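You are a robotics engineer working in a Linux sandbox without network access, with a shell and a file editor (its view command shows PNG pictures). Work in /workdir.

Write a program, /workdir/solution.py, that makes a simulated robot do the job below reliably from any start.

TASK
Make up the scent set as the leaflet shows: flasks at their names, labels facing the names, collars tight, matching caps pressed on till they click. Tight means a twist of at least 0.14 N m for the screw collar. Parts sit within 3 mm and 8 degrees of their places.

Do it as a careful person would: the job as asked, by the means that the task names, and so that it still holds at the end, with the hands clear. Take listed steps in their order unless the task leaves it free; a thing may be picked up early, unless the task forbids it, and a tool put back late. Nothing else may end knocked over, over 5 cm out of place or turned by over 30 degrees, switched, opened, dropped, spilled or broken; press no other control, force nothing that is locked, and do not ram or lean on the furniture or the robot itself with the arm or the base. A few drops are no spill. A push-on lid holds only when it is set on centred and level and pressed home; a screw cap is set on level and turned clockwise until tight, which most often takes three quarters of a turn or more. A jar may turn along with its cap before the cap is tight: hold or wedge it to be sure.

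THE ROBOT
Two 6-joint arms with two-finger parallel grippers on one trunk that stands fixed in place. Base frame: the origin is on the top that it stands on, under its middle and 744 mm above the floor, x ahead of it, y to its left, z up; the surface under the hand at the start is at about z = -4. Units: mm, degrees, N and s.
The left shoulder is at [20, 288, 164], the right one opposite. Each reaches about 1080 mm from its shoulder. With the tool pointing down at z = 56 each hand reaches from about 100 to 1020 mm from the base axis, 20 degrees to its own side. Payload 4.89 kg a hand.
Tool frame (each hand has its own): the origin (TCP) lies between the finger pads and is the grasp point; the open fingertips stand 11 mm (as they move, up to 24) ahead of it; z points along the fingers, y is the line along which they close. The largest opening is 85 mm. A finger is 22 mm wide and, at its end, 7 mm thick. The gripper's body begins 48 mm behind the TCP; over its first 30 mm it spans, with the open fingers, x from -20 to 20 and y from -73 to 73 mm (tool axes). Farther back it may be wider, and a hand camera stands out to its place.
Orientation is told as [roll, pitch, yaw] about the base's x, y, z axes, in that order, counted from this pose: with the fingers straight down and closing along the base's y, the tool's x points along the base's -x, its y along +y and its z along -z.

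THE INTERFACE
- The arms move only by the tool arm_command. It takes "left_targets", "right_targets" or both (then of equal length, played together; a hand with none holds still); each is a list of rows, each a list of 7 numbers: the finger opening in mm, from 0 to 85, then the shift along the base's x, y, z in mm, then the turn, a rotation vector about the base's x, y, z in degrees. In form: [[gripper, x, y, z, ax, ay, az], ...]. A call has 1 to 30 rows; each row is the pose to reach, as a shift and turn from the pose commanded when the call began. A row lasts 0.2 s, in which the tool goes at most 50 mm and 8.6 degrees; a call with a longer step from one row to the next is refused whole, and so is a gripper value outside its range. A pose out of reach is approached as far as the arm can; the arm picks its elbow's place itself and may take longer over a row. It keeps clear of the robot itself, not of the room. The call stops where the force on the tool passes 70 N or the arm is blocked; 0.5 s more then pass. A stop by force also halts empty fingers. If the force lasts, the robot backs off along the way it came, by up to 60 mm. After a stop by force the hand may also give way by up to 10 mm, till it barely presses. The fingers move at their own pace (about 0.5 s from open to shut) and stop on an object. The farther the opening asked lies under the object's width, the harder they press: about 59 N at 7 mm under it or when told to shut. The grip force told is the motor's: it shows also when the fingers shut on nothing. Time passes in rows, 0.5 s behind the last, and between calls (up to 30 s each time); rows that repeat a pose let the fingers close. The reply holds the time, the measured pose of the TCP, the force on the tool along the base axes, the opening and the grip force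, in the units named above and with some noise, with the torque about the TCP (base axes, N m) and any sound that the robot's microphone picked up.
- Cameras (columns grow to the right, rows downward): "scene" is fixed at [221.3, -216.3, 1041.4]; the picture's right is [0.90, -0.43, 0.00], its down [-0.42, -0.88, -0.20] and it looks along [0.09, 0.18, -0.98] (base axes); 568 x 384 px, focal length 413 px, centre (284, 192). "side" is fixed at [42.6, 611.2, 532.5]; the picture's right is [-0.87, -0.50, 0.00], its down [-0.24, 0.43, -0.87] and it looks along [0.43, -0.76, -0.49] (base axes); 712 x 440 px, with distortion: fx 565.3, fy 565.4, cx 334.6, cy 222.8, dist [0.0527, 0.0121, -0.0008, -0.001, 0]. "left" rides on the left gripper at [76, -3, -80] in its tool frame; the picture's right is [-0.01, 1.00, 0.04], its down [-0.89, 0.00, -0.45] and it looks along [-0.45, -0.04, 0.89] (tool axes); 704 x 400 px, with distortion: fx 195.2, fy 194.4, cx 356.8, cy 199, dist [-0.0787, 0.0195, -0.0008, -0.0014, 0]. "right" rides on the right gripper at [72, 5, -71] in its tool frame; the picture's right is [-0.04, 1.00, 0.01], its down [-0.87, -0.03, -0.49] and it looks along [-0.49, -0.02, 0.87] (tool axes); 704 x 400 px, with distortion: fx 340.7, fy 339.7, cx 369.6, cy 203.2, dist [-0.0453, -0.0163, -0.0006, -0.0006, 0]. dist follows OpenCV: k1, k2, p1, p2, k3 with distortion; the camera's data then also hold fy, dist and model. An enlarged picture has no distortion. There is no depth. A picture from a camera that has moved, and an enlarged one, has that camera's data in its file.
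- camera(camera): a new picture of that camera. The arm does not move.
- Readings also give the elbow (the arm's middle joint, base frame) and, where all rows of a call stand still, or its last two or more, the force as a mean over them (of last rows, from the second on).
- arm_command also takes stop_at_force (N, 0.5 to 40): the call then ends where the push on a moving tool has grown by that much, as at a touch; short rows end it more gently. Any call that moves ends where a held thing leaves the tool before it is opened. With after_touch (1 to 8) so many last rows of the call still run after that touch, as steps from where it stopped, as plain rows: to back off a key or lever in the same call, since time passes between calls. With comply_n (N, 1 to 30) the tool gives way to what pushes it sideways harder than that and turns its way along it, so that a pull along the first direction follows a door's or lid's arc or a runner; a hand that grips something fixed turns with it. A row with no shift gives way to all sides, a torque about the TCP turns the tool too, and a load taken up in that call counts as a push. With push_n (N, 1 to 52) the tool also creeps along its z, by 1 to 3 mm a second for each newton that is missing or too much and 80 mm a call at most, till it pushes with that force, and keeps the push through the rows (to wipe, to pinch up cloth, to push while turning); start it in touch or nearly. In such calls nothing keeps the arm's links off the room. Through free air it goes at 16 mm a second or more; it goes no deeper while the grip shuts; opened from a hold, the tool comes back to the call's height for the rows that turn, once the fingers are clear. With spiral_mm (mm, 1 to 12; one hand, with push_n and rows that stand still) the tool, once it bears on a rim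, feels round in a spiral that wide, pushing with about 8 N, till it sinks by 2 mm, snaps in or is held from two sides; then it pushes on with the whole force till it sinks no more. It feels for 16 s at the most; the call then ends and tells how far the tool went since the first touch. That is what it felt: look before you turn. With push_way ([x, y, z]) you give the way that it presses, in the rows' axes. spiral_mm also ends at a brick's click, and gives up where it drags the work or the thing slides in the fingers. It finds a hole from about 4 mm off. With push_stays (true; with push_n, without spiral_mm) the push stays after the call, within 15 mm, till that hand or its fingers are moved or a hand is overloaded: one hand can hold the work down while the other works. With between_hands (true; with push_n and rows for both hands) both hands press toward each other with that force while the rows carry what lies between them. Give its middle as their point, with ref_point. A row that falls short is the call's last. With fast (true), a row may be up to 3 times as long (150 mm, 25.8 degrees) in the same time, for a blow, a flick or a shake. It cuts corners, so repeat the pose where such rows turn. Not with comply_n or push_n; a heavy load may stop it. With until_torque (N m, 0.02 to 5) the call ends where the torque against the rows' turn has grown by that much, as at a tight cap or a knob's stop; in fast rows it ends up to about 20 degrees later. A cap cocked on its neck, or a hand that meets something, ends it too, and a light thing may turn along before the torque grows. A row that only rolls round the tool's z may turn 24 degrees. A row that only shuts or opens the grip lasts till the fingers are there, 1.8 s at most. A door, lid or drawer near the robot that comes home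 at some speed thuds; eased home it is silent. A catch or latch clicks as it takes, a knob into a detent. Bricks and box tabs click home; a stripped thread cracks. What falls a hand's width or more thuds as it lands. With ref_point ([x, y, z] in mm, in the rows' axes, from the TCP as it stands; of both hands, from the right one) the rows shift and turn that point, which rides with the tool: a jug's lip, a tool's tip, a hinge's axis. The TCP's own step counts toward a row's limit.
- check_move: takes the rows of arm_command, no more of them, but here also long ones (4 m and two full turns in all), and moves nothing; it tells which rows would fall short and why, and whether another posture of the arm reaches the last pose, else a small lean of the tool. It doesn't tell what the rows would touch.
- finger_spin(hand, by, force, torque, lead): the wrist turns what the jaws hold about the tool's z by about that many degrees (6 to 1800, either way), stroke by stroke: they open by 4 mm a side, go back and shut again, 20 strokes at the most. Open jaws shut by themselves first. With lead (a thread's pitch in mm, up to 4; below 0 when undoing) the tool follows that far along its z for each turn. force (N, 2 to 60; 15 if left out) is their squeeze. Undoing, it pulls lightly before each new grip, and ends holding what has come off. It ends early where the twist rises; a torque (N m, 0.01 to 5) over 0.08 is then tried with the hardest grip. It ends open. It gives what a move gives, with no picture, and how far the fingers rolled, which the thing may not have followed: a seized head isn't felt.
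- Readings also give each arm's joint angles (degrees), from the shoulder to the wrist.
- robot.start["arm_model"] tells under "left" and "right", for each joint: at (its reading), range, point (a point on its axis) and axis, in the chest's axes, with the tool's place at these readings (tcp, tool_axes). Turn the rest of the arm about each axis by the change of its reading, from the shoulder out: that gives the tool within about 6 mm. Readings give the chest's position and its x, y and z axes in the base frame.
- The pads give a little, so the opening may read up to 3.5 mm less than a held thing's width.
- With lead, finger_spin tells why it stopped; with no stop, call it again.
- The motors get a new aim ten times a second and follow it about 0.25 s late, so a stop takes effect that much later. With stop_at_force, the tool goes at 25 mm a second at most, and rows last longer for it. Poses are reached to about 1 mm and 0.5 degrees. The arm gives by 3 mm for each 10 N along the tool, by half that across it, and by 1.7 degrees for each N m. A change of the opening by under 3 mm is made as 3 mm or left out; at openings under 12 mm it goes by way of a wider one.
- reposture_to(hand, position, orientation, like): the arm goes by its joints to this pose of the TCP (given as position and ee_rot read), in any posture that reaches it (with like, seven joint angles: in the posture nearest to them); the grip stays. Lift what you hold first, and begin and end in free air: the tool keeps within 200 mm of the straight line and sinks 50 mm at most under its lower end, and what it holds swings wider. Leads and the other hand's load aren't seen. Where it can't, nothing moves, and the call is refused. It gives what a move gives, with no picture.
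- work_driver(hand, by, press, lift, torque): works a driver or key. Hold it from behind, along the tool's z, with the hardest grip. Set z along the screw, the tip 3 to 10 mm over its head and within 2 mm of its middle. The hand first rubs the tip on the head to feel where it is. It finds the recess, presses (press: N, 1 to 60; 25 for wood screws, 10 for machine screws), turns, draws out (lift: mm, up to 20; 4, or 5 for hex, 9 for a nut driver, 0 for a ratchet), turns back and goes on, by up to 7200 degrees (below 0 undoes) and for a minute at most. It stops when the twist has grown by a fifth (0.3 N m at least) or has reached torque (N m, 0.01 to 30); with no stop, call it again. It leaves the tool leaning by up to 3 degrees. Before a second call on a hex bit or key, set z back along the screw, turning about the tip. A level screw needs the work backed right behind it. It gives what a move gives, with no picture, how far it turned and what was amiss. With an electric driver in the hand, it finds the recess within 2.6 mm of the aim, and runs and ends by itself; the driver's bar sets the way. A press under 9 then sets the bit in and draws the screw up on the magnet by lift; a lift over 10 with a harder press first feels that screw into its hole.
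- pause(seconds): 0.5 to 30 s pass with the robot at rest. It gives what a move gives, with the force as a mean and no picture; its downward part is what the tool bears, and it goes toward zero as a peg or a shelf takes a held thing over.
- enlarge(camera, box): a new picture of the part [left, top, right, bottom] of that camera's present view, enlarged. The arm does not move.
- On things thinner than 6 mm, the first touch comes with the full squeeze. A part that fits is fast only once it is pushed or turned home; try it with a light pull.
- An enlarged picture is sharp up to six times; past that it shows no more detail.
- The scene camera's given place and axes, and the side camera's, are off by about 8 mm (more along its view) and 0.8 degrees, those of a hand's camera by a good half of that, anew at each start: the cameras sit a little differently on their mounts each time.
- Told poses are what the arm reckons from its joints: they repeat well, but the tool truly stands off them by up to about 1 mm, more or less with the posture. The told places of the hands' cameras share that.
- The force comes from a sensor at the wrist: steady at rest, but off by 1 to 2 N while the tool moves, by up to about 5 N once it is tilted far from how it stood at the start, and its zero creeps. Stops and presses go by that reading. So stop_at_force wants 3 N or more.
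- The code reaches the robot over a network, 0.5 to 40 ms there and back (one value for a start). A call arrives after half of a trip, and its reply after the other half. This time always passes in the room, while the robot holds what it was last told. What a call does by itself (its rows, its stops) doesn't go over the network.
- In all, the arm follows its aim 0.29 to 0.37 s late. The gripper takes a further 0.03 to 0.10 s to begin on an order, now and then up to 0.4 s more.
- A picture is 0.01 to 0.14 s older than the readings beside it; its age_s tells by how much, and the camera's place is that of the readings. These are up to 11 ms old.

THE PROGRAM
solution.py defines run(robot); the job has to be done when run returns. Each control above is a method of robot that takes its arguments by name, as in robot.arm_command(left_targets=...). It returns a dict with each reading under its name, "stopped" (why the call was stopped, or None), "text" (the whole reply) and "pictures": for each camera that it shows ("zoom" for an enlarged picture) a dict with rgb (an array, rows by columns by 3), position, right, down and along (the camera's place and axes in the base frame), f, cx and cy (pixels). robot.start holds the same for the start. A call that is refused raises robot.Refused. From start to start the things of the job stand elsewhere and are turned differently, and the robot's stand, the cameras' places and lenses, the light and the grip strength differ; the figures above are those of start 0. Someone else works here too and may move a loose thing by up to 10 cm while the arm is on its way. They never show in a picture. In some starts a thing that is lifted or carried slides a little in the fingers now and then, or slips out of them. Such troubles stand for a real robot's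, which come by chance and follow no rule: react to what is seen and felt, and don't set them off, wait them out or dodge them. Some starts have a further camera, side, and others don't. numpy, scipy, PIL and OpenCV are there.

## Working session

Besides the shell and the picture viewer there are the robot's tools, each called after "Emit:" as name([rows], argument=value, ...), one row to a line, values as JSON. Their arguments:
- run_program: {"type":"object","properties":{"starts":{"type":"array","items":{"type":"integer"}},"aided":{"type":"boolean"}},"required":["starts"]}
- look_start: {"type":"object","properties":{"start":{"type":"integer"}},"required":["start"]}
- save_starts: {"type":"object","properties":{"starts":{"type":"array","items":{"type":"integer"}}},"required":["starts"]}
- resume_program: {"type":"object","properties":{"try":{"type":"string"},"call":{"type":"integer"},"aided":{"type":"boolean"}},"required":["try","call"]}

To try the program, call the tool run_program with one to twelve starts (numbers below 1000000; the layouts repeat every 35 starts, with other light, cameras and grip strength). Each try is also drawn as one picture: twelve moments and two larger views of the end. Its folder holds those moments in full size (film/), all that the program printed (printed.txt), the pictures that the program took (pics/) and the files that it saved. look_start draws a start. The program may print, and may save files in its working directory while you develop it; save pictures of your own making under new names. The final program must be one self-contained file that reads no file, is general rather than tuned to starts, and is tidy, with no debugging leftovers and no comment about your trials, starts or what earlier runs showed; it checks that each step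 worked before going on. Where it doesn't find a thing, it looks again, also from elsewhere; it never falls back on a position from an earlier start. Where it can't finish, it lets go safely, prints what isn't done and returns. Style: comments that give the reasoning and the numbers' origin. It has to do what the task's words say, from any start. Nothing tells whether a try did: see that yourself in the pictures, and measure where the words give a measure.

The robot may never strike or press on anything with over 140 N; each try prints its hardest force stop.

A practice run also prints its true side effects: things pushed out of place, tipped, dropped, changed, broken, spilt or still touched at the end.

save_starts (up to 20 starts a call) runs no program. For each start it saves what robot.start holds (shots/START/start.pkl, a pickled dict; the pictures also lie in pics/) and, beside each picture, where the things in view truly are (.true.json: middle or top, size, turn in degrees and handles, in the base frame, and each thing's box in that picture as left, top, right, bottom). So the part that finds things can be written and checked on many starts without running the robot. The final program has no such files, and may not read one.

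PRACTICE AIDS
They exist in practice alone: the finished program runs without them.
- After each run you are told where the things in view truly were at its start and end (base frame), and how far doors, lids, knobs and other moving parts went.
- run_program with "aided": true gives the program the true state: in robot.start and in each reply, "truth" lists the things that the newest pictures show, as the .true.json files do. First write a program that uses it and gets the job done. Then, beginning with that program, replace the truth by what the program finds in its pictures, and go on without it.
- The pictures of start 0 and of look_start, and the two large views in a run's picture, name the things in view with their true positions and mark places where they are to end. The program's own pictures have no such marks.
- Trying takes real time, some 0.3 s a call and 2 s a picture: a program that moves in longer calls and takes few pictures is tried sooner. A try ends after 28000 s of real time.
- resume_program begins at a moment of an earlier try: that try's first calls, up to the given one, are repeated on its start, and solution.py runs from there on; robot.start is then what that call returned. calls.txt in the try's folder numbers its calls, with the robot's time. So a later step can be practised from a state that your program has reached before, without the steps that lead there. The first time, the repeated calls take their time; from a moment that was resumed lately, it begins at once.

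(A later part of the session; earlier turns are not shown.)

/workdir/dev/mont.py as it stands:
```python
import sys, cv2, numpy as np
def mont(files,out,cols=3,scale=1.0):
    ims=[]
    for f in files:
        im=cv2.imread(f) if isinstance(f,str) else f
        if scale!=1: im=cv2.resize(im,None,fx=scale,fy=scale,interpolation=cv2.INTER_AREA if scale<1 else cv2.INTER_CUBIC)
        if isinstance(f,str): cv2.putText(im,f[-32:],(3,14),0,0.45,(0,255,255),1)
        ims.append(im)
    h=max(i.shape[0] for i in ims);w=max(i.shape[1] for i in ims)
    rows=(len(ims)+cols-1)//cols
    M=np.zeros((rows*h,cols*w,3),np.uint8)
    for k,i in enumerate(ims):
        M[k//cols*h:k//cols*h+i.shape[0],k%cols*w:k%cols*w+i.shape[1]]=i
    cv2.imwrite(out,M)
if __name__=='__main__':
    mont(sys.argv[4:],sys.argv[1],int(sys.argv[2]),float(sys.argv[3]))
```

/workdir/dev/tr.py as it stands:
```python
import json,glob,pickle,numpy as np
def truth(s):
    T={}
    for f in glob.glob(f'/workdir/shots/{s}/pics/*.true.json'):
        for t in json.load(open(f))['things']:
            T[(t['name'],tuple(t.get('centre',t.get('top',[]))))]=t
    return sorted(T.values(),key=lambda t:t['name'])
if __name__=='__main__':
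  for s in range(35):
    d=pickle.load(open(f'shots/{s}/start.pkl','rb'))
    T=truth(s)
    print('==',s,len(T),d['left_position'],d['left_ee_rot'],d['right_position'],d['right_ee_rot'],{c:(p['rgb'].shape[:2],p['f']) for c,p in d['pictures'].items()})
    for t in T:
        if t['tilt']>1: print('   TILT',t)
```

```bash
cd /workdir && cat src/f_grasp.py src/g_bench.py
```

```text
# ---------------------------------------------------------------- choosing a grasp

SPARE = 7.0      # air between each open pad and the part
STEEPEST = 58.0  # leant any farther, the gripper's body would touch the table


def slant_of(tool, frame):
    """How far the tool will lean once the part that it holds is upright."""
    return angle_between(tool[:3, 2], -frame[:3, 2])


def span(kind, tool, frame):
    """The part's width along the closing line."""
    line = np.abs(tool[:3, 1] @ frame[:3, :2])
    return kind.width * (line.sum() if kind is FLASK else length(line))


def likeness(tool, other):
    """2 for nearly the same grasp, 1 where only the fingertips come to the same places, else 0."""
    if length((tool - other)[:3, 3]) > 20 or abs(tool[:3, 1] @ other[:3, 1]) < 0.85:
        return 0
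    return 2 if length(turn_vector(tool[:3, :3] @ other[:3, :3].T)) < 25 else 1


def awkwardness(kind, tool, frame):
    """A cost for closing off the level, or off square to a flask's faces."""
    excess = span(kind, tool, frame) - kind.width * length(frame[:3, 0])
    return 10 * abs(tool[2, 1]) + 0.7 * excess


def grasps(kind, frame):
    """Tool poses that pinch the part across its axis, closing along a line that is about level."""
    axes, ground = rigid(frame)[:3, :3], lowest(kind.shape, frame)
    lines = np.array([axes @ level(yaw) for yaw in range(0, 360, 18)])
    slopes = np.abs(lines[:, 2])
    lines = lines[slopes < slopes.min() + (0.1 if kind is PUMP else 0.35)]
    tools = []
    for y, lean in itertools.product(lines, (0, 15, -15, 30, -30, 44, -44, 57, -57)):
        upward = unit(UP - y * y[2])
        z = turn(y * lean) @ -upward
        x, way = np.cross(y, z), axes.T @ z
        if way[2] > 0.1 and kind is PUMP:  # the pads would lie on its flange
            continue
        # The 22 mm wide fingertip is set so that its leading corner ends at the given height
        # on the part, and its lowest corner no less than 2.5 mm over the ground.
        corner = 11 * length(way[:2])
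        height = kind.tips + corner if way[2] < 0.3 else kind.top - 9 - corner
        tip = apply(frame, [*11 * way[:2], height])
        least = ground + 2.5 + 11 * abs(x[2]) + (kind.width / 2 + 8) * abs(y[2])
        tip += upward * max(least - tip[2], 0) / upward[2]
        tools.append(pose(tip - z * tip_ahead(kind.width), np.column_stack([x, y, z])))
    return tools


class Room:
    """Free space: a point is free where some view sees bare mat or table through it."""

    def __init__(self, views, floor, kind, frame):
        self.floor, self.kind, self.maps = floor, kind, []
        for view in views:
            rim = int(5 * view.pixels_per_mm(frame[:3, 3])) // 2 * 2 + 3
            part = cv2.dilate(view.silhouette(kind.shape, frame), np.ones((rim, rim)))
            free = np.uint8((bare_ground(view) | part) * view.unblocked())
            inside, outside = (cv2.distanceTransform(mask, cv2.DIST_L2, 3)
                               for mask in (free, 1 - free))
            self.maps.append((view, np.pad((inside - outside)[1:-1, 1:-1], 1,
                                           constant_values=-1e5)))

    def clearance(self, points):
        return np.max([headroom(self.floor, points)]
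                      + [view.sample(gaps, view.project(points)) / view.pixels_per_mm(points)
                         for view, gaps in self.maps], axis=0)

    def costs(self, arm, tools, frame):
        """For each pose of the hand, open round the part at this frame, how deep it comes into
        what may be occupied. Above 14 or so it touches what is there."""
        points = np.array([arm.hand(tool, span(self.kind, tool, frame) + 2 * SPARE)
                           for tool in tools])
        bulk = np.s_[:, len(np.vstack(finger_pieces(0))):]  # only the fingers may come low
        gaps, over_mat = self.clearance(points), points[bulk][..., 2] - self.floor[2, 3]
        gaps[bulk] = np.minimum(gaps[bulk], over_mat)
        depths = np.clip(8 - gaps, 0, 40)
        return (depths ** 3).sum(1) ** (1 / 3) / 2 + 100 * (over_mat.min(1) < 3)


def headroom(floor, points):
    """How far points are above all things. Baskets and finished flasks are 105 to 115 mm tall;
    the leaflet rises behind the mat, leaning back, to 240 mm."""
    x, _, z = np.moveaxis(apply(inverse(floor), points), -1, 0)
    return np.minimum(z - 115, np.maximum(z - 245, 210 + 0.35 * z - x))


# ---------------------------------------------------------------- looking about

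class Bench:
    """Both arms, and what is known of the place where they work."""

    def __init__(self, robot):
        self.left, self.right = Arm(robot, "left"), Arm(robot, "right")
        self.arm = None                 # the one at work; the other is parked
        self.tray = pose([285, 0, 30])  # only where the search for it begins
        self.trays = {}                 # the arms' reckonings differ by a millimetre or so
        self.scents = SCENTS            # pocket by pocket, once the name tags are read
        self.fitted = []                # (kind, pocket) of what is in the tray
        self.overviews, self.ruled_out = [], []

    @property
    def scale(self):
        return length(self.tray[:3, 0])

    @property
    def floor(self):
        """A frame on the mat under the tray."""
        return self.tray @ pose(-UP * TRAY_HEIGHT)

    @property
    def cruising(self):
        """The TCP's height at which the fingertips pass over everything on the table."""
        return self.floor[2, 3] + 150

    def place_of(self, pocket, height):
        return self.tray @ pose([0, POCKETS[pocket], height - POCKET_DEPTH])

    def contents(self, but=None):
        """The (shape, frame) pairs of what is in the tray, but for one pocket if that is given."""
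        return [(kind.shape, self.place_of(pocket, kind.seat))
                for kind, pocket in self.fitted if pocket != but]

    def use(self, arm):
        if self.arm is not arm:
            if self.arm:
                self.arm.park()
            self.arm, self.tray = arm, self.trays.get(arm, self.tray)
            self.overviews = []

    def look_from(self, tool):
        arm = self.arm
        arm.grip(85)
        if headroom(self.floor, arm.bulk(tool)).min() < 5 or not arm.can_reach(tool, self.cruising):
            return False
        try:
            arm.go(tool, self.cruising)
        except Failed as trouble:
            print(f"Looking about: {trouble}")
            return False
        return True

    def overview(self, x, y):
        """A picture from straight above this place, or from as near to that as the arm gets."""
        for farther in (0, 40, -40, 80):
            below = np.array([x + farther, y, 0])
            if self.look_from(self.arm.viewpoint(below, 0, 0, 340, self.arm.camera_lean - 5)):
                return self.arm.picture(box_corners([40, 540], [y - 400, y + 400], [0]))
        return None

    def search_tray(self, height_play):
        """Find the tray, first where it was last seen. Gives the overview that shows it."""
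        for x, y in (self.tray[:2, 3], (280, -150), (280, 150), (350, 0), (220, 0)):
            if not (view := self.overview(x - 15, y)):
                continue
            guesses = [pose([x, y + aside, self.tray[2, 3]], turn(UP * yaw) * self.scale)
                       for aside in (-160, 0, 160) for yaw in range(-39, 40, 3)]
            support, tray = match_tray(view, guesses, 110, [8, 8, height_play, 0, 0, 3, 0])
            if support > 0.45:
                self.tray = tray
                return view
        raise Failed("the tray was not found")

    def calibrate(self):
        """View the tray with the wrist turned, leant and at several distances."""
        arm = self.arm
        for _ in range(3):
            overview = self.search_tray(height_play=15)
            middle, sightings = arm.middle_yaw(pose(self.tray[:3, 3], TOOL_DOWN)), []
            for wrist, aside, slant, distance, ahead in (
                    (25, 0, 0, 310, 22), (70, -50, 42, 240, 15), (130, 30, 15, 250, 28),
                    (-15, 50, 25, 230, 25), (-65, -30, 8, 240, 28), (-120, 0, 35, 300, 18)):
                point, heading = apply(self.tray, [-10, aside, 0]), middle + arm.mirror * wrist
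                if not any(self.look_from(arm.viewpoint(point, heading, lean, distance, ahead))
                           for lean in (slant, (slant + ahead) / 2, ahead)):
                    continue
                view = arm.picture(apply(self.tray, TRAY.points * 1.1))
                support, seen = match_tray(view, [self.tray], 30, [5, 5, 10, 1, 1, 3, 0])
                if support > 0.75:
                    sightings.append(view.edges(TRAY, seen, 0.8))
            if len(sightings) < 4:
                continue
            miss, tray = solve_camera(arm, sightings, self.tray)
            if miss < 0.4:
                self.tray = self.trays[arm] = tray
                views = [edges.view for edges in sightings]
                bare = apply(tray, box_corners([24], range(-120, 121, 10), [0]))
                white = median_colour(views, bare)
                arm.white = white / white.mean()
                arm.table_saturation = np.median(overview.hsv[1][tinted(overview, "table") > 0.5])
                self.scents = read_tags(views, tray)
                return
        raise Failed(f"the {arm.side} camera's views of the tray do not agree")

    def survey(self, offset):
        """Look over the working arm's side of the mat; offset shifts the viewpoints."""
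        self.search_tray(height_play=0)
        tour = (-50, 60), (-50, 200), (-50, 340), (150, 340), (150, 200), (150, 60)
        places = [apply(self.floor, [x + offset / 2, self.arm.mirror * (y - offset), 0])
                  for x, y in tour]
        self.overviews = [view for x, y, _ in places if (view := self.overview(x, y))]
        self.ruled_out = []
        if len(self.overviews) < 2:
            raise Failed("the arm can't get over the mat to look")

    def candidates(self, kind, tint):
        """Where the overviews may show such a part, likeliest first."""
        places, likely = blobs(self.overviews, kind, tint, self.floor), []
        if kind is PUMP:  # the rack first, then whatever may be a fallen pump
            places = [(score / 2, point) for score, point in places]
            places += standing_pumps(self.overviews, self.floor)
        taken = [self.place_of(pocket, 0)[:3, 3] for _, pocket in self.fitted]
        for score, point in places:
            x, y, z = apply(inverse(self.floor), point)
            if any(length((point - other)[:2]) < 20 for other in taken + self.ruled_out):
                continue
            on_tray = abs(x) < 45 and abs(y) < 145
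            usual = -150 < x < 215 and y * self.arm.mirror > -10 and not on_tray
            if z > 50:  # the rack is along the mat's far edge
                usual = usual and x > 90
            likely.append((score if usual else score / 3, point))
        return [point for _, point in ranked(likely)]

    def viewpoints(self, point, headings):
        """Visit places that see the point from well apart, in the order of these headings."""
        used = []
        for apart, heading in itertools.product((85, 55, 25), headings):
            if all(abs(wrap(heading - other)) > apart for other in used):
                if any(self.look_from(self.arm.viewpoint(point, heading, 33, 245, ahead))
                       for ahead in (28, 10)):
                    used.append(heading)
                    yield

    def examine(self, kind, tint, point):
        """Close views of a candidate. Gives its frame, whether it is known which way round
        it goes, and the room about it; or None if it isn't such a part."""
        room = Room(self.overviews, self.floor, kind, pose(point - UP * kind.heart))
        middle = self.arm.middle_yaw(pose(point, TOOL_DOWN))

        def merit(heading):  # a free line of sight, and little turning of the wrist
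            sight = point + np.outer([50, 80, 110], UP - 0.65 * level(heading))
            return min(room.clearance(sight).min(), 15) - abs(wrap(heading - middle)) / 20

        headings = sorted(range(0, 360, 30), key=merit, reverse=True)
        reach = 60 if kind in (FLASK, PUMP) else 40
        close, wide, found = [], [], None
        for _ in itertools.islice(self.viewpoints(point, headings), 4):
            close.append(self.arm.picture(point + box_corners(*[(-reach, reach)] * 2, [-20, 20]))
                         .behind(self.contents()))
            wide.append(self.arm.picture(point + box_corners(*[(-150, 150)] * 2, [0])))
            if len(close) < 2:
                continue
            score, frame = identify(close, kind, tint, point, self.floor)
            if score >= kind.sure:
                frame = straightened(kind, frame)
                facing = labelled(close, frame) if kind is FLASK else frame
                found = (frame if facing is None else facing, facing is not None,
                         Room(self.overviews + wide, self.floor, kind, frame))
                if facing is not None or frame[2, 2] < 0.7:
                    break
            elif score < kind.sure - 0.12 or len(close) > 2:  # a near miss gets a third view
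                break
        return found

    def leads(self, kind, tint, last_seen):
        """Places to look for a part; where they run out, look again and from elsewhere."""
        looks = [(0, 5), (90, 7)]  # a survey's offset, and how many of its candidates count
        for offset, count in [(None, 2)] * bool(self.overviews) + looks:
            if offset is not None:
                self.survey(offset)
            if last_seen is not None:
                yield apply(last_seen, UP * kind.heart)
                last_seen = None
            yield from self.candidates(kind, tint)[:count]

    def find(self, kind, tint, last_seen):
        for point in self.leads(kind, tint, last_seen):
            self.ruled_out.append(point)
            if found := self.examine(kind, tint, point):
                return found
        raise BeyondArm(f"the {self.arm.side} arm finds no {kind.name}")
```

```bash
cd /workdir && cat src/h_job.py
```

```text
# ---------------------------------------------------------------- the job

TIGHT = 0.3    # N m: twice the 0.14 asked for, and a third of what the thread bears at least
PITCH = 2.0    # of the collar's thread: it sinks 5 mm in two and a half turns
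PRESS = 60.0   # a push fit takes up to 49 N, and the arm stops by itself at 70 N
LOOK_GAP = 32  # from this high, the hand's camera sees past a held part to its place
MISHAPS = 7    # after so many, a part is given up


class Job(Bench):
    """Picks the parts up and fits them."""

    def __init__(self, robot):
        super().__init__(robot)
        self.held = None  # the held part's frame in the tool's frame
        self.tried = []   # the grasps so far
        self.origins = {}  # by (kind, pocket): the frame at which a part was last at rest
        self.mishaps, self.done = Counter(), []

    def holding_at(self, frame, held):
        """The tool's pose that has the held part at this frame."""
        return rigid(frame) @ inverse(rigid(held))

    def carrying(self, kind, held):
        """The TCP's height at which a held part passes over everything on the table."""
        return self.cruising + max(length(apply(held, kind.shape.points)).max() - tip_ahead(0), 0)

    def way_in(self, kind, pocket, held):
        """The tool's pose over the pocket, or None. Only a flask has to face one way."""
        over = self.place_of(pocket, kind.entry + LOOK_GAP)
        tools = [self.holding_at(over @ pose(axes=turn(UP * yaw)), held)
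                 for yaw in ([0] if kind is FLASK else range(0, 360, 15))]
        for tool in sorted(tools, key=lambda tool: abs(self.arm.wrist_angle(tool))):
            home = shifted(tool, -UP * (kind.entry + LOOK_GAP - kind.touch))
            clear = abs(tool[:3, 2] @ self.tray[:3, 1]) < 0.3  # not leaning over the neighbours
            if clear and self.arm.can_reach(tool, self.carrying(kind, held), home):
                return tool
        return None

    def way_aside(self, kind, frame, grasp, room):
        """The tool's pose that sets the part down on a free piece of the mat or table, upright
        if this grasp allows it, and else lying so that the next grasp will."""
        arm, held = self.arm, inverse(grasp) @ frame
        upright = slant_of(grasp, frame) < STEEPEST
        flat = unit(np.cross(grasp[:3, 1], UP))
        axis = UP if upright else flat * np.sign(grasp[:3, 0] @ frame[:3, 2] * grasp[:3, 0] @ flat)
        rests = pose(axes=turn(swing(frame[:3, 2], axis)) @ frame[:3, :3])
        rests = shifted(rests, -apply(rests, UP * kind.heart) * [1, 1, 0]
                        - UP * lowest(kind.shape, rests))
        next_holds = [(awkwardness(kind, tool, rests), inverse(tool) @ rests)
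                      for tool in grasps(kind, rests)
                      if slant_of(tool, rests) < (5 if upright else 40)]
        least = min(cost for cost, _ in next_holds)
        next_holds = [hold for cost, hold in next_holds if cost < least + 1]
        spots = apply(self.floor, box_corners(range(0, 160, 10), range(-260, 261, 10), [0]))
        gaps = np.where(length(spots - arm.foot) > 290, room.clearance(spots), -99)
        frames = []
        while len(frames) < 100 and gaps.max() > 28:
            spot = spots[gaps.argmax()]
            gaps[length(spots - spot) < 45] = -99
            frames += [pose(spot, turn(UP * yaw)) @ rests for yaw in range(0, 360, 20)]
        options = []
        for resting in frames:
            tool, *nexts = (self.holding_at(resting, hold) for hold in (held, *next_holds))
            costs = room.costs(arm, [tool, *nexts], resting)
            options.append((costs[0] + costs[1:].min() + abs(arm.wrist_angle(tool)) / 200,
                            tool, nexts[costs[1:].argmin()]))
        for cost, tool, then in sorted(options, key=lambda option: option[0])[:40]:
            if (cost < 12 and arm.can_reach(then, self.cruising)
                    and arm.can_reach(tool, self.carrying(kind, held))):
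                return tool
        return None

    def plan(self, kind, pocket, frame, facing, room, crowding):
        """A grasp, where it takes the part, and whether that is to the pocket. crowding is the
        highest of the room's costs that will do.

        A part that lies, or stands so near the arm's foot that only a leaning hand gets at
        it, is first set down elsewhere. A pump can't stand, and goes in from a leaning hand.
        """
        arm, tools, options = self.arm, grasps(kind, frame), []
        for tool, cost in zip(tools, room.costs(arm, tools, frame)):
            if cost > crowding:
                continue
            slant, awkward = slant_of(tool, frame), awkwardness(kind, tool, frame)
            direct = slant < STEEPEST if kind is PUMP else facing and slant < 6 and awkward < 2
            cost += 0 if direct else 8 if slant < STEEPEST else 16
            cost += awkward + slant / 20 + abs(arm.wrist_angle(tool)) / 200
            cost += 8 * sum(likeness(tool, other) for other in self.tried)
            options.append((cost, tool, direct))
        for _, tool, direct in sorted(options, key=lambda option: option[0]):
            arm.grip(kind.width)  # the ways with the part are checked first
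            if arm.can_reach(tool, self.cruising):
                target = (self.way_in(kind, pocket, inverse(tool) @ frame) if direct
                          else self.way_aside(kind, frame, tool, room))
                arm.grip(span(kind, tool, frame) + 2 * SPARE)
                if target is not None and arm.can_reach(tool, self.cruising):
                    return tool, target, direct
        raise BeyondArm(f"the {arm.side} hand can't get at the {kind.name}")

    def picture_of(self, *things):
        points = np.vstack([apply(frame, shape.points) for shape, frame in things])
        return self.arm.picture(np.vstack([points + 8, points - 8]))

    def holds(self, kind):
        """The pads give by up to 3.5 mm, and a part that is held askew is a quarter wider."""
        return kind.width * self.scale - 4 < self.arm.width < kind.width * self.scale * 1.3

    def check_hold(self, kind):
        if not self.holds(kind):
            raise Failed(f"the fingers, {self.arm.width:.0f} mm apart, don't hold the {kind.name}")

    def pick(self, kind, frame, grasp):
        arm, shape = self.arm, showing(kind, frame)
        fingertips = apply(grasp, np.vstack(finger_pieces(kind.width)))[:, 2].min()
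        top = max(apply(frame, shape.points)[:, 2].max(), self.floor[2, 3] + 35)
        arm.grip(span(kind, grasp, frame) + 2 * SPARE)
        arm.go(grasp, self.cruising, short=max(top + 45 - fingertips, LIFT))
        # Someone may have moved it since it was seen.
        view = self.picture_of((shape, frame)).behind(self.contents())
        if length((locate(view, kind.name, shape, frame) - frame)[:3, 3]) > 2.5:
            raise Failed(f"the {kind.name} has shifted")
        if arm.feel(shifted(grasp, UP * LIFT), grasp, pace=4) > 2:
            raise Failed(f"the hand met something on its way down to the {kind.name}")
        arm.grip(0)
        self.check_hold(kind)
        # Its height is still known, so this one view places it in the hand.
        view = self.picture_of((shape, frame)).behind(self.contents())
        support, seen = fit([view], shape, frame, [2, 2, 0, 0, 0, 0, 0])
        self.held = inverse(arm.tool) @ (seen if support > 0.5 else frame)

    def release(self):
        """Open just enough, and go up from the part."""
        self.held = None
        if self.arm.opening == 0:
            self.arm.grip(self.arm.width + 11)
        self.arm.move(*climb(self.arm.aim, self.cruising + 15))

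    def set_down(self, kind, pocket, tool):
        self.arm.go(tool, self.carrying(kind, self.held), short=LIFT + 20)
        self.check_hold(kind)
        if self.arm.feel(shifted(tool, UP * LIFT), shifted(tool, UP * 10), pace=5) < 2:
            self.arm.feel(shifted(tool, -UP * 14), pace=1.5)  # the table is 11 mm under the mat
        self.origins[kind, pocket] = self.arm.tool @ self.held
        self.release()

    def see_in_hand(self, view, kind):
        """Between flat pads a part can turn about the closing line, and slide. One view hardly
        tells which way it has slid, so that is taken to be mainly downward."""
        tool = self.arm.tool
        pads = pose(apply(tool, [0, 0, 15]), turn(UP * heading_of(tool[:3, 1])))
        support, frame = fit_nearby([view], kind.shape, tool @ self.held,
                                    [0.3, 0.15, 4, 4, 0.3, 0, 0], each_way(0, 0, 6, 12), about=pads)
        if support < 0.5:
            raise Failed(f"the {kind.name} can't be made out in the hand")
        self.held = inverse(tool) @ frame

    def see_pocket(self, view, pocket):
        """Place the tray anew, for it is loose. Gives the view, minding what hides the pocket's
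        parts, and the frame of its floor."""
        self.tray = locate(view.behind(self.contents()), "tray", TRAY, self.tray)
        return view.behind(self.contents(pocket) + [(TRAY, self.tray)]), self.place_of(pocket, 0)

    def see_work(self, view, kind, pocket):
        """A frame on the pocket's floor, on the axis along which the part has to come down.

        The pocket shows best, but what stands in it has a millimetre of play. Bare glass and a
        bare pump show less well, so for them the middle between the two is taken.
        """
        view, place = self.see_pocket(view, pocket)
        if kind is FLASK:
            return place
        if kind is COLLAR:
            seen = locate(view, "pump", PUMP_HEAD, place @ pose(UP * PUMP.seat))
        else:
            seen = locate(view, "flask", stack_under(kind), place)
        return shifted(place, (seen - place)[:3, 3] * [1, 1, 0] / (1 if kind is CAP else 2))

    def line_up(self, kind, pocket):
        """Look at the held part and its place together, till the one is upright over the other.
        Gives the tool's pose that has the part at rest there."""
        arm = self.arm
        for _ in range(4):
            self.check_hold(kind)
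            view = self.picture_of((kind.shape, arm.tool @ self.held),
                                   (ROUND_POCKET, self.place_of(pocket, 0)))
            self.see_in_hand(view, kind)
            part = arm.tool @ self.held
            work = self.see_work(view.behind([(kind.shape, part)]), kind, pocket)
            axes = work[:3, :3] if kind is FLASK else turn(swing(part[:3, 2], UP)) @ part[:3, :3]
            over, rest = (self.holding_at(pose(apply(work, UP * height), axes), self.held)
                          for height in (kind.entry + LOOK_GAP, kind.touch))
            if length(over[:3, 3] - arm.position) < 6 and angle_between(part[:3, 2], UP) < 4:
                return rest
            arm.move(over)
        raise Failed(f"the {kind.name} does not come to hang over its place")

    def insert(self, kind, pocket, over):
        """Lower the held part into its place. Where it lands on a rim, try again a little aside:
        the tries lie like a sunflower's seeds, which cover a disc evenly."""
        arm = self.arm
        arm.go(over, self.carrying(kind, self.held))
        gap = depth = (kind.entry - kind.touch) * self.scale
        entered = 8  # no rim is lower than this, but for the neck's under a collar or a cap
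        for attempt in range(10):
            aside = level(137.5 * attempt) * np.sqrt(attempt) / 2
            if gap > entered:
                rest = self.line_up(kind, pocket)
                arm.move(shifted(rest, aside + UP * (depth + 8)))
            else:  # lifted any farther, it might take the flask along
                arm.move(shifted(arm.aim, UP * 2), shifted(rest, aside + UP * (gap + 2)))
            gap = arm.feel(shifted(rest, aside - UP * 3), pace=1.5) - 3
            self.check_hold(kind)
            if gap < (2.5 if kind in (COLLAR, CAP) else entered):
                return
            if gap > entered:
                arm.move(shifted(arm.aim, UP * (depth + LOOK_GAP - gap)))
        if gap > entered:
            raise Failed(f"the {kind.name} does not go in")

    def bring(self, kind, pocket, crowding):
        """Fetch a part and lower it into its place. It is still held at the end."""
        tint = {PUMP: "pale", COLLAR: "gold"}.get(kind, self.scents[pocket])
        for _ in range(4):
            frame, facing, room = self.find(kind, tint, self.origins.get((kind, pocket)))
            self.origins[kind, pocket] = frame
            grasp, target, direct = self.plan(kind, pocket, frame, facing, room, crowding)
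            self.tried.append(grasp)
            self.pick(kind, frame, grasp)
            if direct:
                return self.insert(kind, pocket, target)
            self.set_down(kind, pocket, target)
        raise Failed(f"the {kind.name} does not stay standing")

    def straight_down(self, fingertips, opening):
        """The tool's pose with its fingertips at this point, and its wrist free to turn."""
        tool = pose(fingertips + UP * tip_ahead(opening), TOOL_DOWN)
        return pose(tool[:3, 3], self.arm.middle_axes(tool))

    def tighten(self, pocket):
        """Take the collar anew, on the neck's axis, spin it down and give it its last twist.

        The square pocket keeps the flask from turning along. The light tray holds the thread's
        friction (0.03 N m) by itself, and the last twist while it is pressed down.
        """
        arm = self.arm
        # Fingertips 6 mm up the collar stay off the flask's shoulder, which would pass for tight.
        tool = self.straight_down(apply(self.inspect(COLLAR, pocket), UP * 6), COLLAR.width)
        opening = COLLAR.width + 2 * SPARE
        arm.grip(opening)
        arm.go(tool, self.cruising, short=40)
        if arm.feel(tool, pace=4) > 2:
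            raise Failed("the hand met something on its way down to the collar")
        for _ in range(5):  # a spin ends after about three turns, whether it is down or not
            spin = arm.read(arm.robot.finger_spin(hand=arm.side, by=1400, force=10, torque=0.06,
                                                  lead=PITCH))
            arm.aim = arm.tool
            if not spin["stopped"]:
                continue
            arm.move(pose(arm.position, tool[:3, :3]))
            arm.grip(0)
            self.check_hold(COLLAR)
            arm.play([arm.aim] * 5, push_n=20)
            clockwise = [arm.aim @ pose(axes=turn(UP * angle)) for angle in range(2, 61, 2)]
            twist = arm.play(clockwise, push_n=20, until_torque=TIGHT)
            arm.grip(opening)
            if "torque grew" in str(twist["stopped"]):
                return self.release()
        raise Failed("the collar has not come tight")

    def press(self, pocket):
        """Press the cap home: in the grip, which keeps it level, else with shut fingertips."""
        arm = self.arm
        if self.held is None:
            tool = self.straight_down(apply(self.inspect(CAP, pocket), UP * CAP.top), 0)
            arm.grip(0)
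            arm.go(tool, self.cruising + 20, short=12)
            if arm.feel(shifted(tool, -UP * 5), pace=1.5) < 1:
                raise Failed("the cap is not felt")
        slipped = arm.position[2] - 6
        for _ in range(15):
            if "snap" in arm.heard or arm.force[2] > PRESS or arm.position[2] < slipped:
                break
            # The arm gives by 0.3 mm a newton along the tool, and by half that across it.
            # Following the sideways force keeps the cap from binding.
            down = min(0.3 * (PRESS + 3 - arm.force[2]), 3)
            arm.play([shifted(arm.aim, [*arm.force[:2] * 0.15, -down])] * 2)
        arm.play([arm.tool])  # ease off before the fingers open
        self.release()
        if "snap" not in arm.heard:
            raise Failed("the cap has not clicked")

    def see_fitted(self, kind, pocket):
        """The frame of a part on its place, with its height measured against what is under it."""
        middle = pose(UP * (kind.touch + kind.seat) / 2)
        place = self.place_of(pocket, 0)
        view = self.picture_of((ROUND_POCKET, place), (kind.shape, place @ middle))
        view, base = self.see_pocket(view, pocket)
        if kind is not FLASK:
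            below = view.behind([(kind.shape, base @ middle)])
            base = locate(below, "flask", stack_under(kind), base)
        play, height = 1.5 * (kind in (FLASK, PUMP)), 3 * (kind is not FLASK)
        support, frame = fit_nearby([view], showing(kind, base), base @ middle,
                                    [play, play, height, 0, 0, play, 0],
                                    each_way(0, 0, height) + each_way(0, 0, 2.5 * height))
        if support < 0.55:
            raise Failed(f"the {kind.name} is not seen in its place")
        if kind is FLASK and not bears_label([view], frame):
            raise Failed("the label is not seen to face the name")
        return frame

    def inspect(self, kind, pocket):
        """Look at a fitted part from the names' side. If it isn't there, it is loose again."""
        headings = heading_of(self.tray[:3, 0]) + np.array([0, 30, -30, 55, -55, 15, -15])
        trouble = Failed(f"the {kind.name} can't be got into view")
        for _ in range(2):
            middle = self.place_of(pocket, 55)[:3, 3]
            for _ in itertools.islice(self.viewpoints(middle, headings), 2):
                try:
                    return self.see_fitted(kind, pocket)
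                except Failed as seen:
                    trouble = seen
            self.search_tray(height_play=0)
        self.fitted.remove((kind, pocket))
        self.origins[kind, pocket] = self.place_of(pocket, kind.touch)
        raise trouble

    def finish(self, kind, pocket):
        """Let go of a part that rests in its place, make it fast, and see that it is home."""
        if kind is CAP:
            self.press(pocket)
        elif self.held is not None:
            self.release()
        if kind is COLLAR:
            self.tighten(pocket)
        proud = self.inspect(kind, pocket)[2, 3] - self.place_of(pocket, kind.seat)[2, 3]
        if proud > 2.5:
            raise Failed(f"the {kind.name} sits {proud:.1f} mm too high")

    def let_go(self, kind, pocket):
        """After a mishap: put back what is still held, and take the hand away."""
        with contextlib.suppress(Failed):
            if self.held is not None and self.holds(kind):
                self.set_down(kind, pocket, self.holding_at(self.origins[kind, pocket], self.held))
        with contextlib.suppress(Failed):
            self.release()
            self.arm.park()

    def fit_part(self, kind, pocket, arm, crowding):
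        """Go on with one part till it is done, is given up, or is beyond this arm."""
        part, arm.heard = (kind, pocket), ""
        while part not in self.done and self.mishaps[part] < MISHAPS:
            try:
                self.use(arm)
                if part not in self.fitted:
                    self.bring(kind, pocket, crowding)
                    self.fitted.append(part)
                self.finish(kind, pocket)
                self.done.append(part)
            except (Failed, arm.robot.Refused) as trouble:
                print(f"{self.scents[pocket]} {kind.name}: {trouble}")
                self.let_go(kind, pocket)
                if isinstance(trouble, BeyondArm):
                    return
                self.mishaps[part] += 1
                self.overviews = []

    def do_step(self, kind, pockets):
        """One step of the leaflet. Gives the pockets at which it is done.

        Flasks and pumps are laid out to the left of the tray, collars and caps to its right.
        A part that is hard to get at waits till the others are out of its way; then the far
        arm has a try, and only then does a hand feel its way into a tight place.
        """
        near, far = (self.left, self.right)[::1 if kind in (FLASK, PUMP) else -1]
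        for arm, crowding in ((near, 14), (near, 14), (far, 14), (near, 60), (far, 60)):
            self.overviews = []
            for pocket in pockets:
                self.fit_part(kind, pocket, arm, crowding)
        return [pocket for pocket in pockets if (kind, pocket) in self.done]


def run(robot):
    job = Job(robot)
    try:
        for arm in (job.left, job.right):
            arm.park()
        for arm in (job.right, job.left):
            job.use(arm)
            job.calibrate()
        pockets = range(len(POCKETS))
        for kind in STEPS:  # nothing is built on a part that has failed
            pockets = job.do_step(kind, pockets)
        job.arm.park()
    except (Failed, robot.Refused) as trouble:
        print(f"Stopped: {trouble}")
    for kind, pocket in itertools.product(STEPS, range(len(POCKETS))):
        if (kind, pocket) not in job.done:
            print(f"Not done: the {job.scents[pocket]} {kind.name}")
```

```bash
cd /workdir && cat dev/hooks.py dev/mk.sh dev/sum.sh dev/seg.sh dev/ed.py; ls dev runs | head -150
```

```text
# ======== development hooks
import pickle, time, traceback, sys
LOG=open('log.txt','w');T0=time.time();CLOCK=[0];NC=[0]
def print(*a):
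    LOG.write('%4d %4d '%(CLOCK[0],NC[0])+' '.join(str(x) for x in a)+'\n');LOG.flush()
np.set_printoptions(suppress=True,precision=1,linewidth=200,floatmode='fixed')
NV=[0];TRUTH=[None];J=[None]
_vi=View.__init__
def _view_init(self,picture,arm):
    _vi(self,picture,arm);self.n=NV[0];NV[0]+=1
    tag=[f.name for f in traceback.extract_stack() if f.name not in('g','picture','picture_of','_view_init','<listcomp>')][-2:]
    j=J[0]
    pickle.dump(dict(pic={k:v for k,v in picture.items() if k!='rgb'},tag=tag[-1],tags=tag,truth=TRUTH[0],tray=j.tray,held=j.held,fitted=[(k.name,p) for k,p in j.fitted],arm={k:getattr(arm,k) for k in('side','tool','width','camera_error','white','mount','table_saturation')}),open('v%03d.pkl'%self.n,'wb'))
View.__init__=_view_init
def extra(r):
    return {k:(v[:90] if k=='stopped' else v) for k,v in r.items() if not k.startswith(('stopped in','head pan','left_','right_','chest','left joints','right joints','clock')) and k not in('text','pictures','truth') and v is not None}
class Spy:
    def __init__(s,r): s._r=r
    def __getattr__(s,n):
        f=getattr(s._r,n)
        if n in('start','Refused'):return f
        def g(**k):
            NC[0]+=1;r=f(**k);CLOCK[0]=r.get('clock',CLOCK[0])
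            if r.get('truth'): TRUTH[0]=r['truth']
            if n in('arm_command','finger_spin'):
                a='left' if 'left_targets' in k or k.get('hand')=='left' else 'right';e=extra(r)
                if 'changed by as' in str(e.get('stopped')):e['stopped']='touch'
                if e or 'push_n' in k: print('   >',{x:y for x,y in k.items() if 'targets' not in x},r[a+'_position'],'F',r[a+'_force'],'w',r[a+'_gripper_width'],e)
            return r
        return g
def spy(owner,name,fmt):
    f=owner[name] if isinstance(owner,dict) else getattr(owner,name)
    def g(*a,**k):
        r=f(*a,**k)
        try:
            m=fmt(r,*a,**k)
            if m is not None: print(' ',*([] if name.startswith('fit') else [name]),*m)
        except Exception as e: print('spy',name,repr(e))
        return r
    if isinstance(owner,dict): owner[name]=g
    else: setattr(owner,name,g)
def fs(f): return 'None' if f is None else '%s h%.1f t%.1f'%(f[:3,3],heading_of(f[:3,0]),angle_between(f[:3,2],UP))
def ts(t): return '%s y%.0f l%.0f'%(t[:3,3],yaw_and_lean(t)[0],length(yaw_and_lean(t)[1]))
def df(a,b,ax=np.eye(3)):
    r=ax.T@turn_vector(rigid(b)[:3,:3]@rigid(a)[:3,:3].T);s=100*(length(b[:3,0])/length(a[:3,0])-1)
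    return 'd%s'%(ax.T@(b[:3,3]-a[:3,3]))+(' r%s'%r if length(r)>.1 else '')+(' s%.1f'%s if abs(s)>.05 else '')
G=globals()
def _fitlog(r,views,shape,frame,spread,*a,**k):
    c=sys._getframe(2).f_code.co_name
    if c in('identify','judge','match_tray','fit_nearby'):return
    if c=='locate':
        c=sys._getframe(2).f_locals['name']
        if r[0]>.85 and length((r[1]-frame)[:3,3])<1.2:return
    return (c,'v%d'%views[0].n,'%.2f'%r[0],df(frame,r[1],J[0].arm.tool[:3,:3] if c in('pick','see_in_hand') else np.eye(3)))
spy(G,'fit',_fitlog);spy(G,'fit_nearby',_fitlog)
spy(G,'match_tray',lambda r,v,*a:(v.n,fs(r[1]),'%.2f'%r[0]) if r[0]<.85 else None)
spy(G,'solve_camera',lambda r,arm,s,t:(arm.side,len(s),fs(r[1]),'s %.4f miss %.2f'%(length(r[1][:3,0]),r[0])))
spy(G,'identify',lambda r,V,k,t,p,s:(k.name,t,[v.n for v in V],p,'%.2f'%r[0],fs(r[1])))
spy(Job,'plan',lambda r,j,k,p,f,facing,room,tried:(ts(r[0]),'cost %.1f'%room.costs(j.arm,[r[0]],f)[0],'span %.0f'%span(k,r[0],f),'->',ts(r[1]),r[2]))
spy(Job,'pick',lambda r,j,k,f,g:('w',j.arm.width,'held',j.held[:3,3]))
spy(Job,'finish',lambda r,j,k,p:('=====',k.name,p,True,'real %d'%(time.time()-T0)))
def _feel(r,a,*s,**k):
    fr=sys._getframe(2)
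    if fr.f_code.co_name=='insert':
        L=fr.f_locals;return (L['kind'].name,'try',L['attempt'],'gap %.1f'%(r-3),'MISS' if r-3>2.5 else '')
spy(Arm,'feel',_feel)
def _play(r,a,steps,**k):
    if sys._getframe(2).f_code.co_name=='press': return (a.position,a.force)
spy(Arm,'play',_play)
spy(Job,'inspect',lambda r,j,k,p:(apply(inverse(j.place_of(p,k.seat)),r[:3,3]),))
_ji=Job.__init__
def _job_init(self,robot):
    for side in('left','right'):
        if side not in robot.start['pictures']: robot.start['pictures'][side]=robot.camera(camera=side)['pictures'][side]
    _ji(self,robot);J[0]=self
Job.__init__=_job_init
def verdict(robot):
    j=J[0];T=robot.camera(camera='scene').get('truth')
    if not T:return
    T=T['things'] if isinstance(T,dict) else T
    bad=[];C=dict(rose='pink',violet='purple',lime='green',amber='orange');worst=0
    for p,sc in enumerate(j.scents):
        for k,n in zip(STEPS,(sc+' flask','spray pump','screw collar',C[sc]+' flask cap')):
            want=j.place_of(p,k.seat+k.top/2)[:3,3]
            c=[t for t in T if t['name']==n]
            if not c: bad.append((n,'unseen'));continue
            t=min(c,key=lambda t:length(t['centre']-want));e=t['centre']-want;worst=max(worst,abs(e).max())
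            if abs(e).max()>2.5 or t['tilt']>3 or k is FLASK and abs(wrap(t['yaw']+90-heading_of(j.tray[:3,0])))>5: bad.append((n,p,e.round().tolist(),t['tilt']))
    print('VERDICT','OK' if not bad else bad,'worst %.1f'%worst,'tray moved',df(j.trays[j.arm],j.tray))
_run=run
def run(robot):
    try:_run(Spy(robot));verdict(robot)
    except Exception: print(traceback.format_exc())
#!/bin/sh
cd /workdir && cat src/*.py dev/hooks.py $@ > solution.py && python -m py_compile solution.py && (python -m pyflakes solution.py 2>/dev/null; true) && rm -rf __pycache__
#!/bin/sh
# summary of a run's logs
for d in /workdir/runs/$1_*; do echo "== $(basename $d) $(grep -c '===== .* True' $d/log.txt) parts $(grep -o 'real [0-9]*' $d/log.txt | tail -1)"; grep -E "^ *[0-9]+ +[0-9]+ [A-Za-z]|Error|left the|spiral|thud|crack|MISS" $d/log.txt | grep -v "Not done" | cut -c1-${2:-170} | head -${3:-14}; done
#!/bin/sh
# seg.sh run start from to : log lines between two clock values
awk -v a=$3 -v b=$4 '$1>=a && $1<=b' /workdir/runs/$1_start$2/log.txt | sed "s/{'stop_at_force': 5} //; s/  */ /g" | cut -c1-${5:-170}

def sub(path,a,b):
    path='/workdir/'+path
    s=open(path).read();assert s.count(a)==1,(path,a,s.count(a));open(path,'w').write(s.replace(a,b))
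def between(path,a,b,new):
    path='/workdir/'+path
    s=open(path).read();i=s.index(a);j=s.index(b,i) if b else len(s);open(path,'w').write(s[:i]+new+s[j:])
dev:
c1.py
c10.py
c11.py
c12.py
c13.py
c14.py
c15.py
c16.py
c17.py
c18.py
c19.py
c2.py
c20.py
c21.py
c22.py
c23.py
c24.py
c25.py
c26.py
c27.py
c3.py
c4.py
c5.py
c6.py
c7.py
c8.py
c9.py
cal0_left.pkl
cal0_right.pkl
cases.pkl
e1.py
e2.py
e3.py
e4.py
e5.py
e6.py
e7.py
ed.py
faces.pkl
hooks.py
idstat.py
k_left.npy
k_right.npy
lib0.py
m1.png
m2.png
m3.png
mk.sh
mont.py
off.py
reid.py
seg.sh
show.py
sum.sh
t2.py
tr.py
x.py

runs:
003_start0
004_start0
005_start0
006_start0
007_start0
008_start0
009_start10
009_start14
009_start17
009_start2
009_start22
009_start28
009_start31
009_start6
011_start27
012_start27
013_start0
013_start2
013_start27
014_start0
014_start10
014_start14
014_start2
014_start27
014_start5
015_start2
016_start0
016_start1
016_start10
016_start17
016_start2
016_start22
016_start27
016_start28
016_start31
016_start5
016_start6
016_start7
017_start6
018_start6
019_start6
020_start6
021_start11
021_start14
021_start16
021_start2
021_start22
021_start26
021_start27
021_start28
021_start31
021_start6
021_start7
021_start9
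022_start31
023_start31
024_start28
025_start12
025_start13
025_start15
025_start16
025_start18
025_start19
025_start20
025_start21
025_start3
025_start31
025_start4
025_start8
```

```bash
cd /workdir && grep -n -E "amber|plan|pick|Failed|=====" runs/025_start21/log.txt | sed 's/  */ /g' | cut -c1-200 | head -70
```

```text
5: 100 111 plan [309.5 243.1 50.0] y58 l0 cost 1.8 span 31 -> [304.4 -55.7 114.6] y-173 l0 True
6: 108 117 pick v26 0.90 d[ 0.7 -0.3 0.0]
7: 108 117 pick w 31.5 held [ 0.5 -0.0 50.5]
13: 133 130 finish ===== flask 0 True real 266
16: 163 151 plan [164.5 107.5 50.0] y-170 l0 cost 0.0 span 31 -> [ 312.1 -118.5 114.6] y-173 l0 True
17: 172 157 pick v36 0.93 d[ 0.2 -0.3 -0.0]
18: 172 157 pick w 32.0 held [ 0.1 -0.3 49.8]
24: 191 169 finish ===== flask 1 True real 378
27: 216 189 plan [348.5 41.7 59.9] y-48 l0 cost 0.0 span 31 -> [ 319.6 -181.8 114.6] y-83 l0 True
28: 227 195 pick v46 0.89 d[0.2 0.0 0.0]
29: 227 195 pick w 31.5 held [ 0.5 -0.4 51.0]
35: 243 207 finish ===== flask 2 True real 482
36: 249 217 identify flask amber [49, 51] [216.1 178.8 43.5] 0.81 [215.6 178.3 10.3] h11.7 t0.3
37: 264 235 plan [218.4 178.8 62.3] y12 l15 cost 0.0 span 31 -> [353.5 35.7 62.1] y-28 l15 False
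38: 273 241 pick v54 0.78 d[ 0.4 -0.5 0.1]
39: 273 241 pick w 31.5 held [-10.0 -0.2 51.2]
41: 291 258 identify flask amber [55, 57] [350.2 37.7 37.0] 0.81 [351.0 37.2 10.2] h61.9 t0.4
42: 301 270 plan [349.4 34.5 62.3] y-118 l15 cost 0.0 span 31 -> [293.9 47.4 62.1] y-38 l15 False
43: 309 276 pick v60 0.87 d[ 0.6 -0.6 0.2]
44: 309 276 pick w 31.5 held [-9.5 -0.2 51.0]
46: 329 293 identify flask amber [61, 63] [290.6 50.0 37.2] 0.82 [291.6 49.5 9.7] h50.6 t0.1
47: 341 308 plan [293.9 47.5 61.7] y-39 l15 cost 0.0 span 31 -> [310.6 68.6 62.1] y-39 l15 False
48: 351 314 pick v66 0.95 d[ 0.2 -0.9 0.1]
49: 351 314 pick w 32.0 held [-10.0 -0.1 51.4]
51: 369 331 identify flask amber [67, 69] [307.7 71.0 36.6] 0.82 [308.5 72.2 10.1] h51.7 t1.1
52: 382 346 plan [310.6 70.0 62.1] y-38 l15 cost 0.0 span 31 -> [310.6 68.6 62.1] y-38 l15 False
53: 392 352 pick v72 0.94 d[0.5 0.0 0.1]
54: 392 352 pick w 31.5 held [-9.9 -0.3 51.3]
56: 402 358 amber flask: the flask does not stay standing
58: 429 402 identify flask amber [80, 82] [307.2 71.1 36.8] 0.80 [307.6 71.3 10.0] h50.6 t0.1
59: 440 414 plan [309.5 73.7 62.1] y51 l15 cost 0.0 span 31 -> [395.0 -65.2 62.1] y-29 l15 False
60: 452 420 pick v85 0.92 d[ 0.2 -0.5 0.1]
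61: 452 420 pick w 32.0 held [-10.2 0.0 51.3]
63: 472 437 identify flask amber [86, 88] [391.8 -63.6 36.8] 0.83 [393.0 -63.1 10.4] h62.0 t0.9
64: 484 452 plan [395.3 -64.7 62.5] y-28 l15 cost 0.0 span 31 -> [364.9 105.5 62.1] y-8 l15 False
65: 495 458 pick v91 0.83 d[ 0.9 -0.0 0.3]
66: 495 458 pick w 31.5 held [-9.6 -0.5 51.9]
68: 514 475 identify flask amber [92, 94] [360.6 105.5 37.1] 0.85 [361.5 105.8 10.0] h82.5 t0.2
69: 522 480 identify flask amber [92, 94, 96] [360.6 105.5 37.1] 0.82 [361.3 105.8 10.1] h82.4 t0.1
70: 537 498 plan [364.3 105.4 62.2] y-8 l15 cost 0.0 span 31 -> [355.1 103.3 62.1] y-28 l15 False
71: 548 504 pick v99 0.92 d[ 0.5 -0.0 0.1]
72: 548 504 pick w 31.5 held [-10.7 0.0 51.1]
74: 566 521 identify flask amber [100, 102] [352.4 104.9 36.9] 0.83 [353.1 104.8 10.4] h62.2 t0.5
75: 575 526 identify flask amber [100, 102, 104] [352.4 104.9 36.9] 0.82 [352.8 105.2 10.3] h62.9 t0.2
76: 586 538 plan [351.3 102.3 62.4] y-117 l15 cost 0.0 span 31 -> [320.4 69.8 62.1] y-37 l15 False
77: 595 544 pick v107 0.91 d[ 0.1 -0.1 0.0]
78: 595 544 pick w 32.0 held [-10.6 -0.1 51.1]
80: 608 550 amber flask: the flask does not stay standing
82: 634 594 identify flask amber [115, 117] [318.1 71.4 36.8] 0.81 [318.4 71.2 9.7] h50.7 t0.2
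83: 646 609 plan [316.0 73.1 61.8] y-39 l15 cost 0.0 span 31 -> [299.2 52.2 62.1] y-39 l15 False
84: 657 615 pick v120 0.87 d[-0.4 0.1 0.1]
85: 657 615 pick w 32.0 held [10.5 -0.2 51.5]
87: 674 632 identify flask amber [121, 123] [301.9 49.9 36.3] 0.81 [301.3 50.7 10.2] h50.5 t0.1
88: 683 644 plan [303.2 53.1 62.2] y50 l15 cost 0.0 span 31 -> [345.9 102.0 62.1] y-30 l15 False
89: 696 650 pick v126 0.90 d[ 0.4 -0.5 0.1]
90: 696 650 pick w 31.5 held [-10.2 -0.2 51.6]
92: 715 667 identify flask amber [127, 129] [342.7 103.2 37.1] 0.84 [343.9 103.7 9.9] h61.2 t0.7
93: 723 672 identify flask amber [127, 129, 131] [342.7 103.2 37.1] 0.82 [343.8 103.8 10.2] h61.4 t0.8
94: 734 684 plan [340.8 105.1 62.2] y-29 l15 cost 0.0 span 31 -> [350.0 106.1 62.1] y-29 l15 False
95: 744 690 pick v134 0.87 d[ 0.7 -0.2 -0.2]
96: 744 690 pick w 31.5 held [11.5 0.1 51.0]
98: 761 707 identify flask amber [135, 137] [351.9 104.6 37.2] 0.85 [353.5 104.7 10.2] h61.0 t0.7
99: 769 712 identify flask amber [135, 137, 139] [351.9 104.6 37.2] 0.82 [353.1 105.1 10.2] h61.8 t0.7
100: 780 724 plan [352.9 104.9 60.3] y26 l0 cost 0.0 span 44 -> [359.7 47.7 60.1] y-34 l0 False
101: 792 729 amber flask: the fingers, 44 mm apart, don't hold the flask
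103: 821 774 identify flask amber [149, 151] [352.9 104.9 37.0] 0.85 [352.7 105.0 10.2] h61.1 t0.6
104: 831 779 identify flask amber [149, 151, 153] [352.9 104.9 37.0] 0.82 [352.4 105.3 10.1] h61.9 t0.4
105: 841 791 plan [352.3 105.1 60.2] y-82 l0 cost 0.0 span 44 -> [300.6 50.3 60.1] y-42 l0 False
106: 851 796 amber flask: the fingers, 44 mm apart, don't hold the flask
108: 878 841 identify flask amber [163, 165] [352.3 105.1 36.9] 0.85 [352.7 105.1 10.0] h61.1 t0.6
```

```bash
cd /workdir && cat dev/show.py dev/off.py; python dev/show.py 025 21:49,51,92,94,96,100
```

```text
"""show.py run start:v,v,v start:v ... [crop]: the held part (or whole view)"""
exec(open('/workdir/dev/off.py').read())
ims=[];run=int(sys.argv[1])
for a in sys.argv[2:]:
    s,ns=a.split(':');ns=eval('['+ns+']')
    for v in load((run,int(s)),lambda d:d['n'] in ns):
        if v.tag in('pick','line_up','is_down'):
            c=v.project(apply(v.arm.tool,[0,0,28]));k=400/(75*v.pixels_per_mm(apply(v.arm.tool,[0,0,20])))
            im=cv2.warpAffine(v.raw[...,::-1],np.array([[-k,0,170+c[0]*k],[0,-k,200+c[1]*k]]),(340,400),flags=cv2.INTER_CUBIC)
            cv2.putText(im,'%s:%d'%(s,v.n),(2,12),0,.42,(0,255,255),1);ims.append(im)
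        else: ims.append(cv2.resize(draw(v,txt='%s:%d'%(s,v.n)),None,fx=.7,fy=.7,interpolation=cv2.INTER_AREA))
mont(ims,'dev/m1.png',max(1,1750//max(i.shape[1] for i in ims)))
"""offline loader: exec the source, rebuild views from a run"""
import glob,pickle,sys,os,types,numpy as np,cv2
sys.path.insert(0,'/workdir/dev')
from mont import mont
from tr import truth
for f in sorted(glob.glob('/workdir/src/*.py')): exec(compile(open(f).read(),f,'exec'),globals())
np.set_printoptions(suppress=True,precision=2,linewidth=200)
def rundir(n): return '/workdir/runs/%03d_start%d'%n if isinstance(n,tuple) else glob.glob('/workdir/runs/%03d_*'%n)[0]
def load(n,want=lambda d:True,share=False):
    D=rundir(n);Z=sorted(glob.glob(D+'/pics/*_zoom.png'),key=lambda f:int(os.path.basename(f).split('_')[0]));out=[];arms={}
    for i,f in enumerate(sorted(glob.glob(D+'/v???.pkl'))):
        d=pickle.load(open(f,'rb'));d['n']=i
        if not want(d):continue
        d['pic']['rgb']=cv2.imread(f[:-3]+'png' if os.path.exists(f[:-3]+'png') else Z[i])[...,::-1]
        a=Arm.__new__(Arm);a.table_saturation=.3;a.__dict__.update(d['arm']);a.white=np.float32(a.white);a.mirror=1 if a.side=='left' else -1;a.foot=np.array([60,420.*a.mirror,0])
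        v=View(d['pic'],a);v.tag=d['tag'];v.truth=d['truth'];v.n=i;v.raw=d['pic']['rgb'];v.d=d
        if share:v.arm=arms.setdefault(a.side,a)
        out.append(v)
    return out
def draw(v,shape=None,frame=None,crop=None,txt='',im=None):
    im=(v.raw[...,::-1] if im is None else im).copy()
    if shape is not None:
        p,_=shape.outline(apply(inverse(frame),v.eye));P=apply(frame,p);u=v.project(P[v.sees(P)]) if len(P) else np.zeros((0,2))
        if crop:
            a=v.project(apply(frame,shape.points));c=(a.min(0)+a.max(0))/2;k=crop/(np.ptp(a,axis=0).max()*1.25)
            im=cv2.warpAffine(im,np.array([[k,0,crop/2-c[0]*k],[0,k,crop/2-c[1]*k]]),(crop,crop),flags=cv2.INTER_CUBIC);u=(u-c)*k+crop/2
        for x in u:cv2.circle(im,tuple((x*16).round().astype(int).tolist()),10,(255,255,0),-1,cv2.LINE_AA,4)
    im=im[::-1,::-1].copy();cv2.putText(im,str(txt),(2,12),0,.42,(0,255,255),1)
    return im
def fs(f): return 'None' if f is None else '%s h%.1f t%.1f'%(f[:3,3].round(1),heading_of(f[:3,0]),angle_between(f[:3,2],UP))
NAMES={'rose flask':(FLASK,'rose'),'violet flask':(FLASK,'violet'),'lime flask':(FLASK,'lime'),'amber flask':(FLASK,'amber'),'spray pump':(PUMP,'pale'),'screw collar':(COLLAR,'gold'),'pink flask cap':(CAP,'rose'),'purple flask cap':(CAP,'violet'),'green flask cap':(CAP,'lime'),'orange flask cap':(CAP,'amber')}
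def set_table(V):
    for side in('left','right'):
        W=[v for v in V if v.arm.side==side and v.tag=='wide']
        t=np.median(np.concatenate([v.hsv[1][tinted(v,'table')>.5] for v in W]))
        for v in V:
            if v.arm.side==side:v.arm.table_saturation=float(t)
KIND={k.name:k for k in STEPS}
def place(d,p,h=0): return d['tray']@pose([0,POCKETS[p],h-POCKET_DEPTH])
def cont(d,but=None): return [(KIND[k].shape,place(d,p,KIND[k].seat)) for k,p in d['fitted'] if (k,p)!=but]
def multi(v,things,crop=380,txt=''):
    im=v.raw[...,::-1].copy()
    a=np.vstack([v.project(apply(f,s.points)) for s,f in things]);c=(a.min(0)+a.max(0))/2;k=crop/(np.ptp(a,axis=0).max()*1.15)
    im=cv2.warpAffine(im,np.array([[k,0,crop/2-c[0]*k],[0,k,crop/2-c[1]*k]]),(crop,crop),flags=cv2.INTER_CUBIC)
    for i,(s,f) in enumerate(things):
        w=v.behind([t for j,t in enumerate(things) if j!=i]+[(TRAY,v.d['tray'])])
        p,_=s.outline(apply(inverse(f),v.eye));P=apply(f,p);u=(v.project(P[w.sees(P)])-c)*k+crop/2
        for x in u:cv2.circle(im,tuple((x*16).round().astype(int).tolist()),12,[(255,255,0),(0,255,0),(0,0,255),(255,0,255)][i%4],-1,cv2.LINE_AA,4)
    im=im[::-1,::-1].copy();cv2.putText(im,'%d %s'%(v.n,txt),(2,12),0,.42,(0,255,255),1);return im
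```

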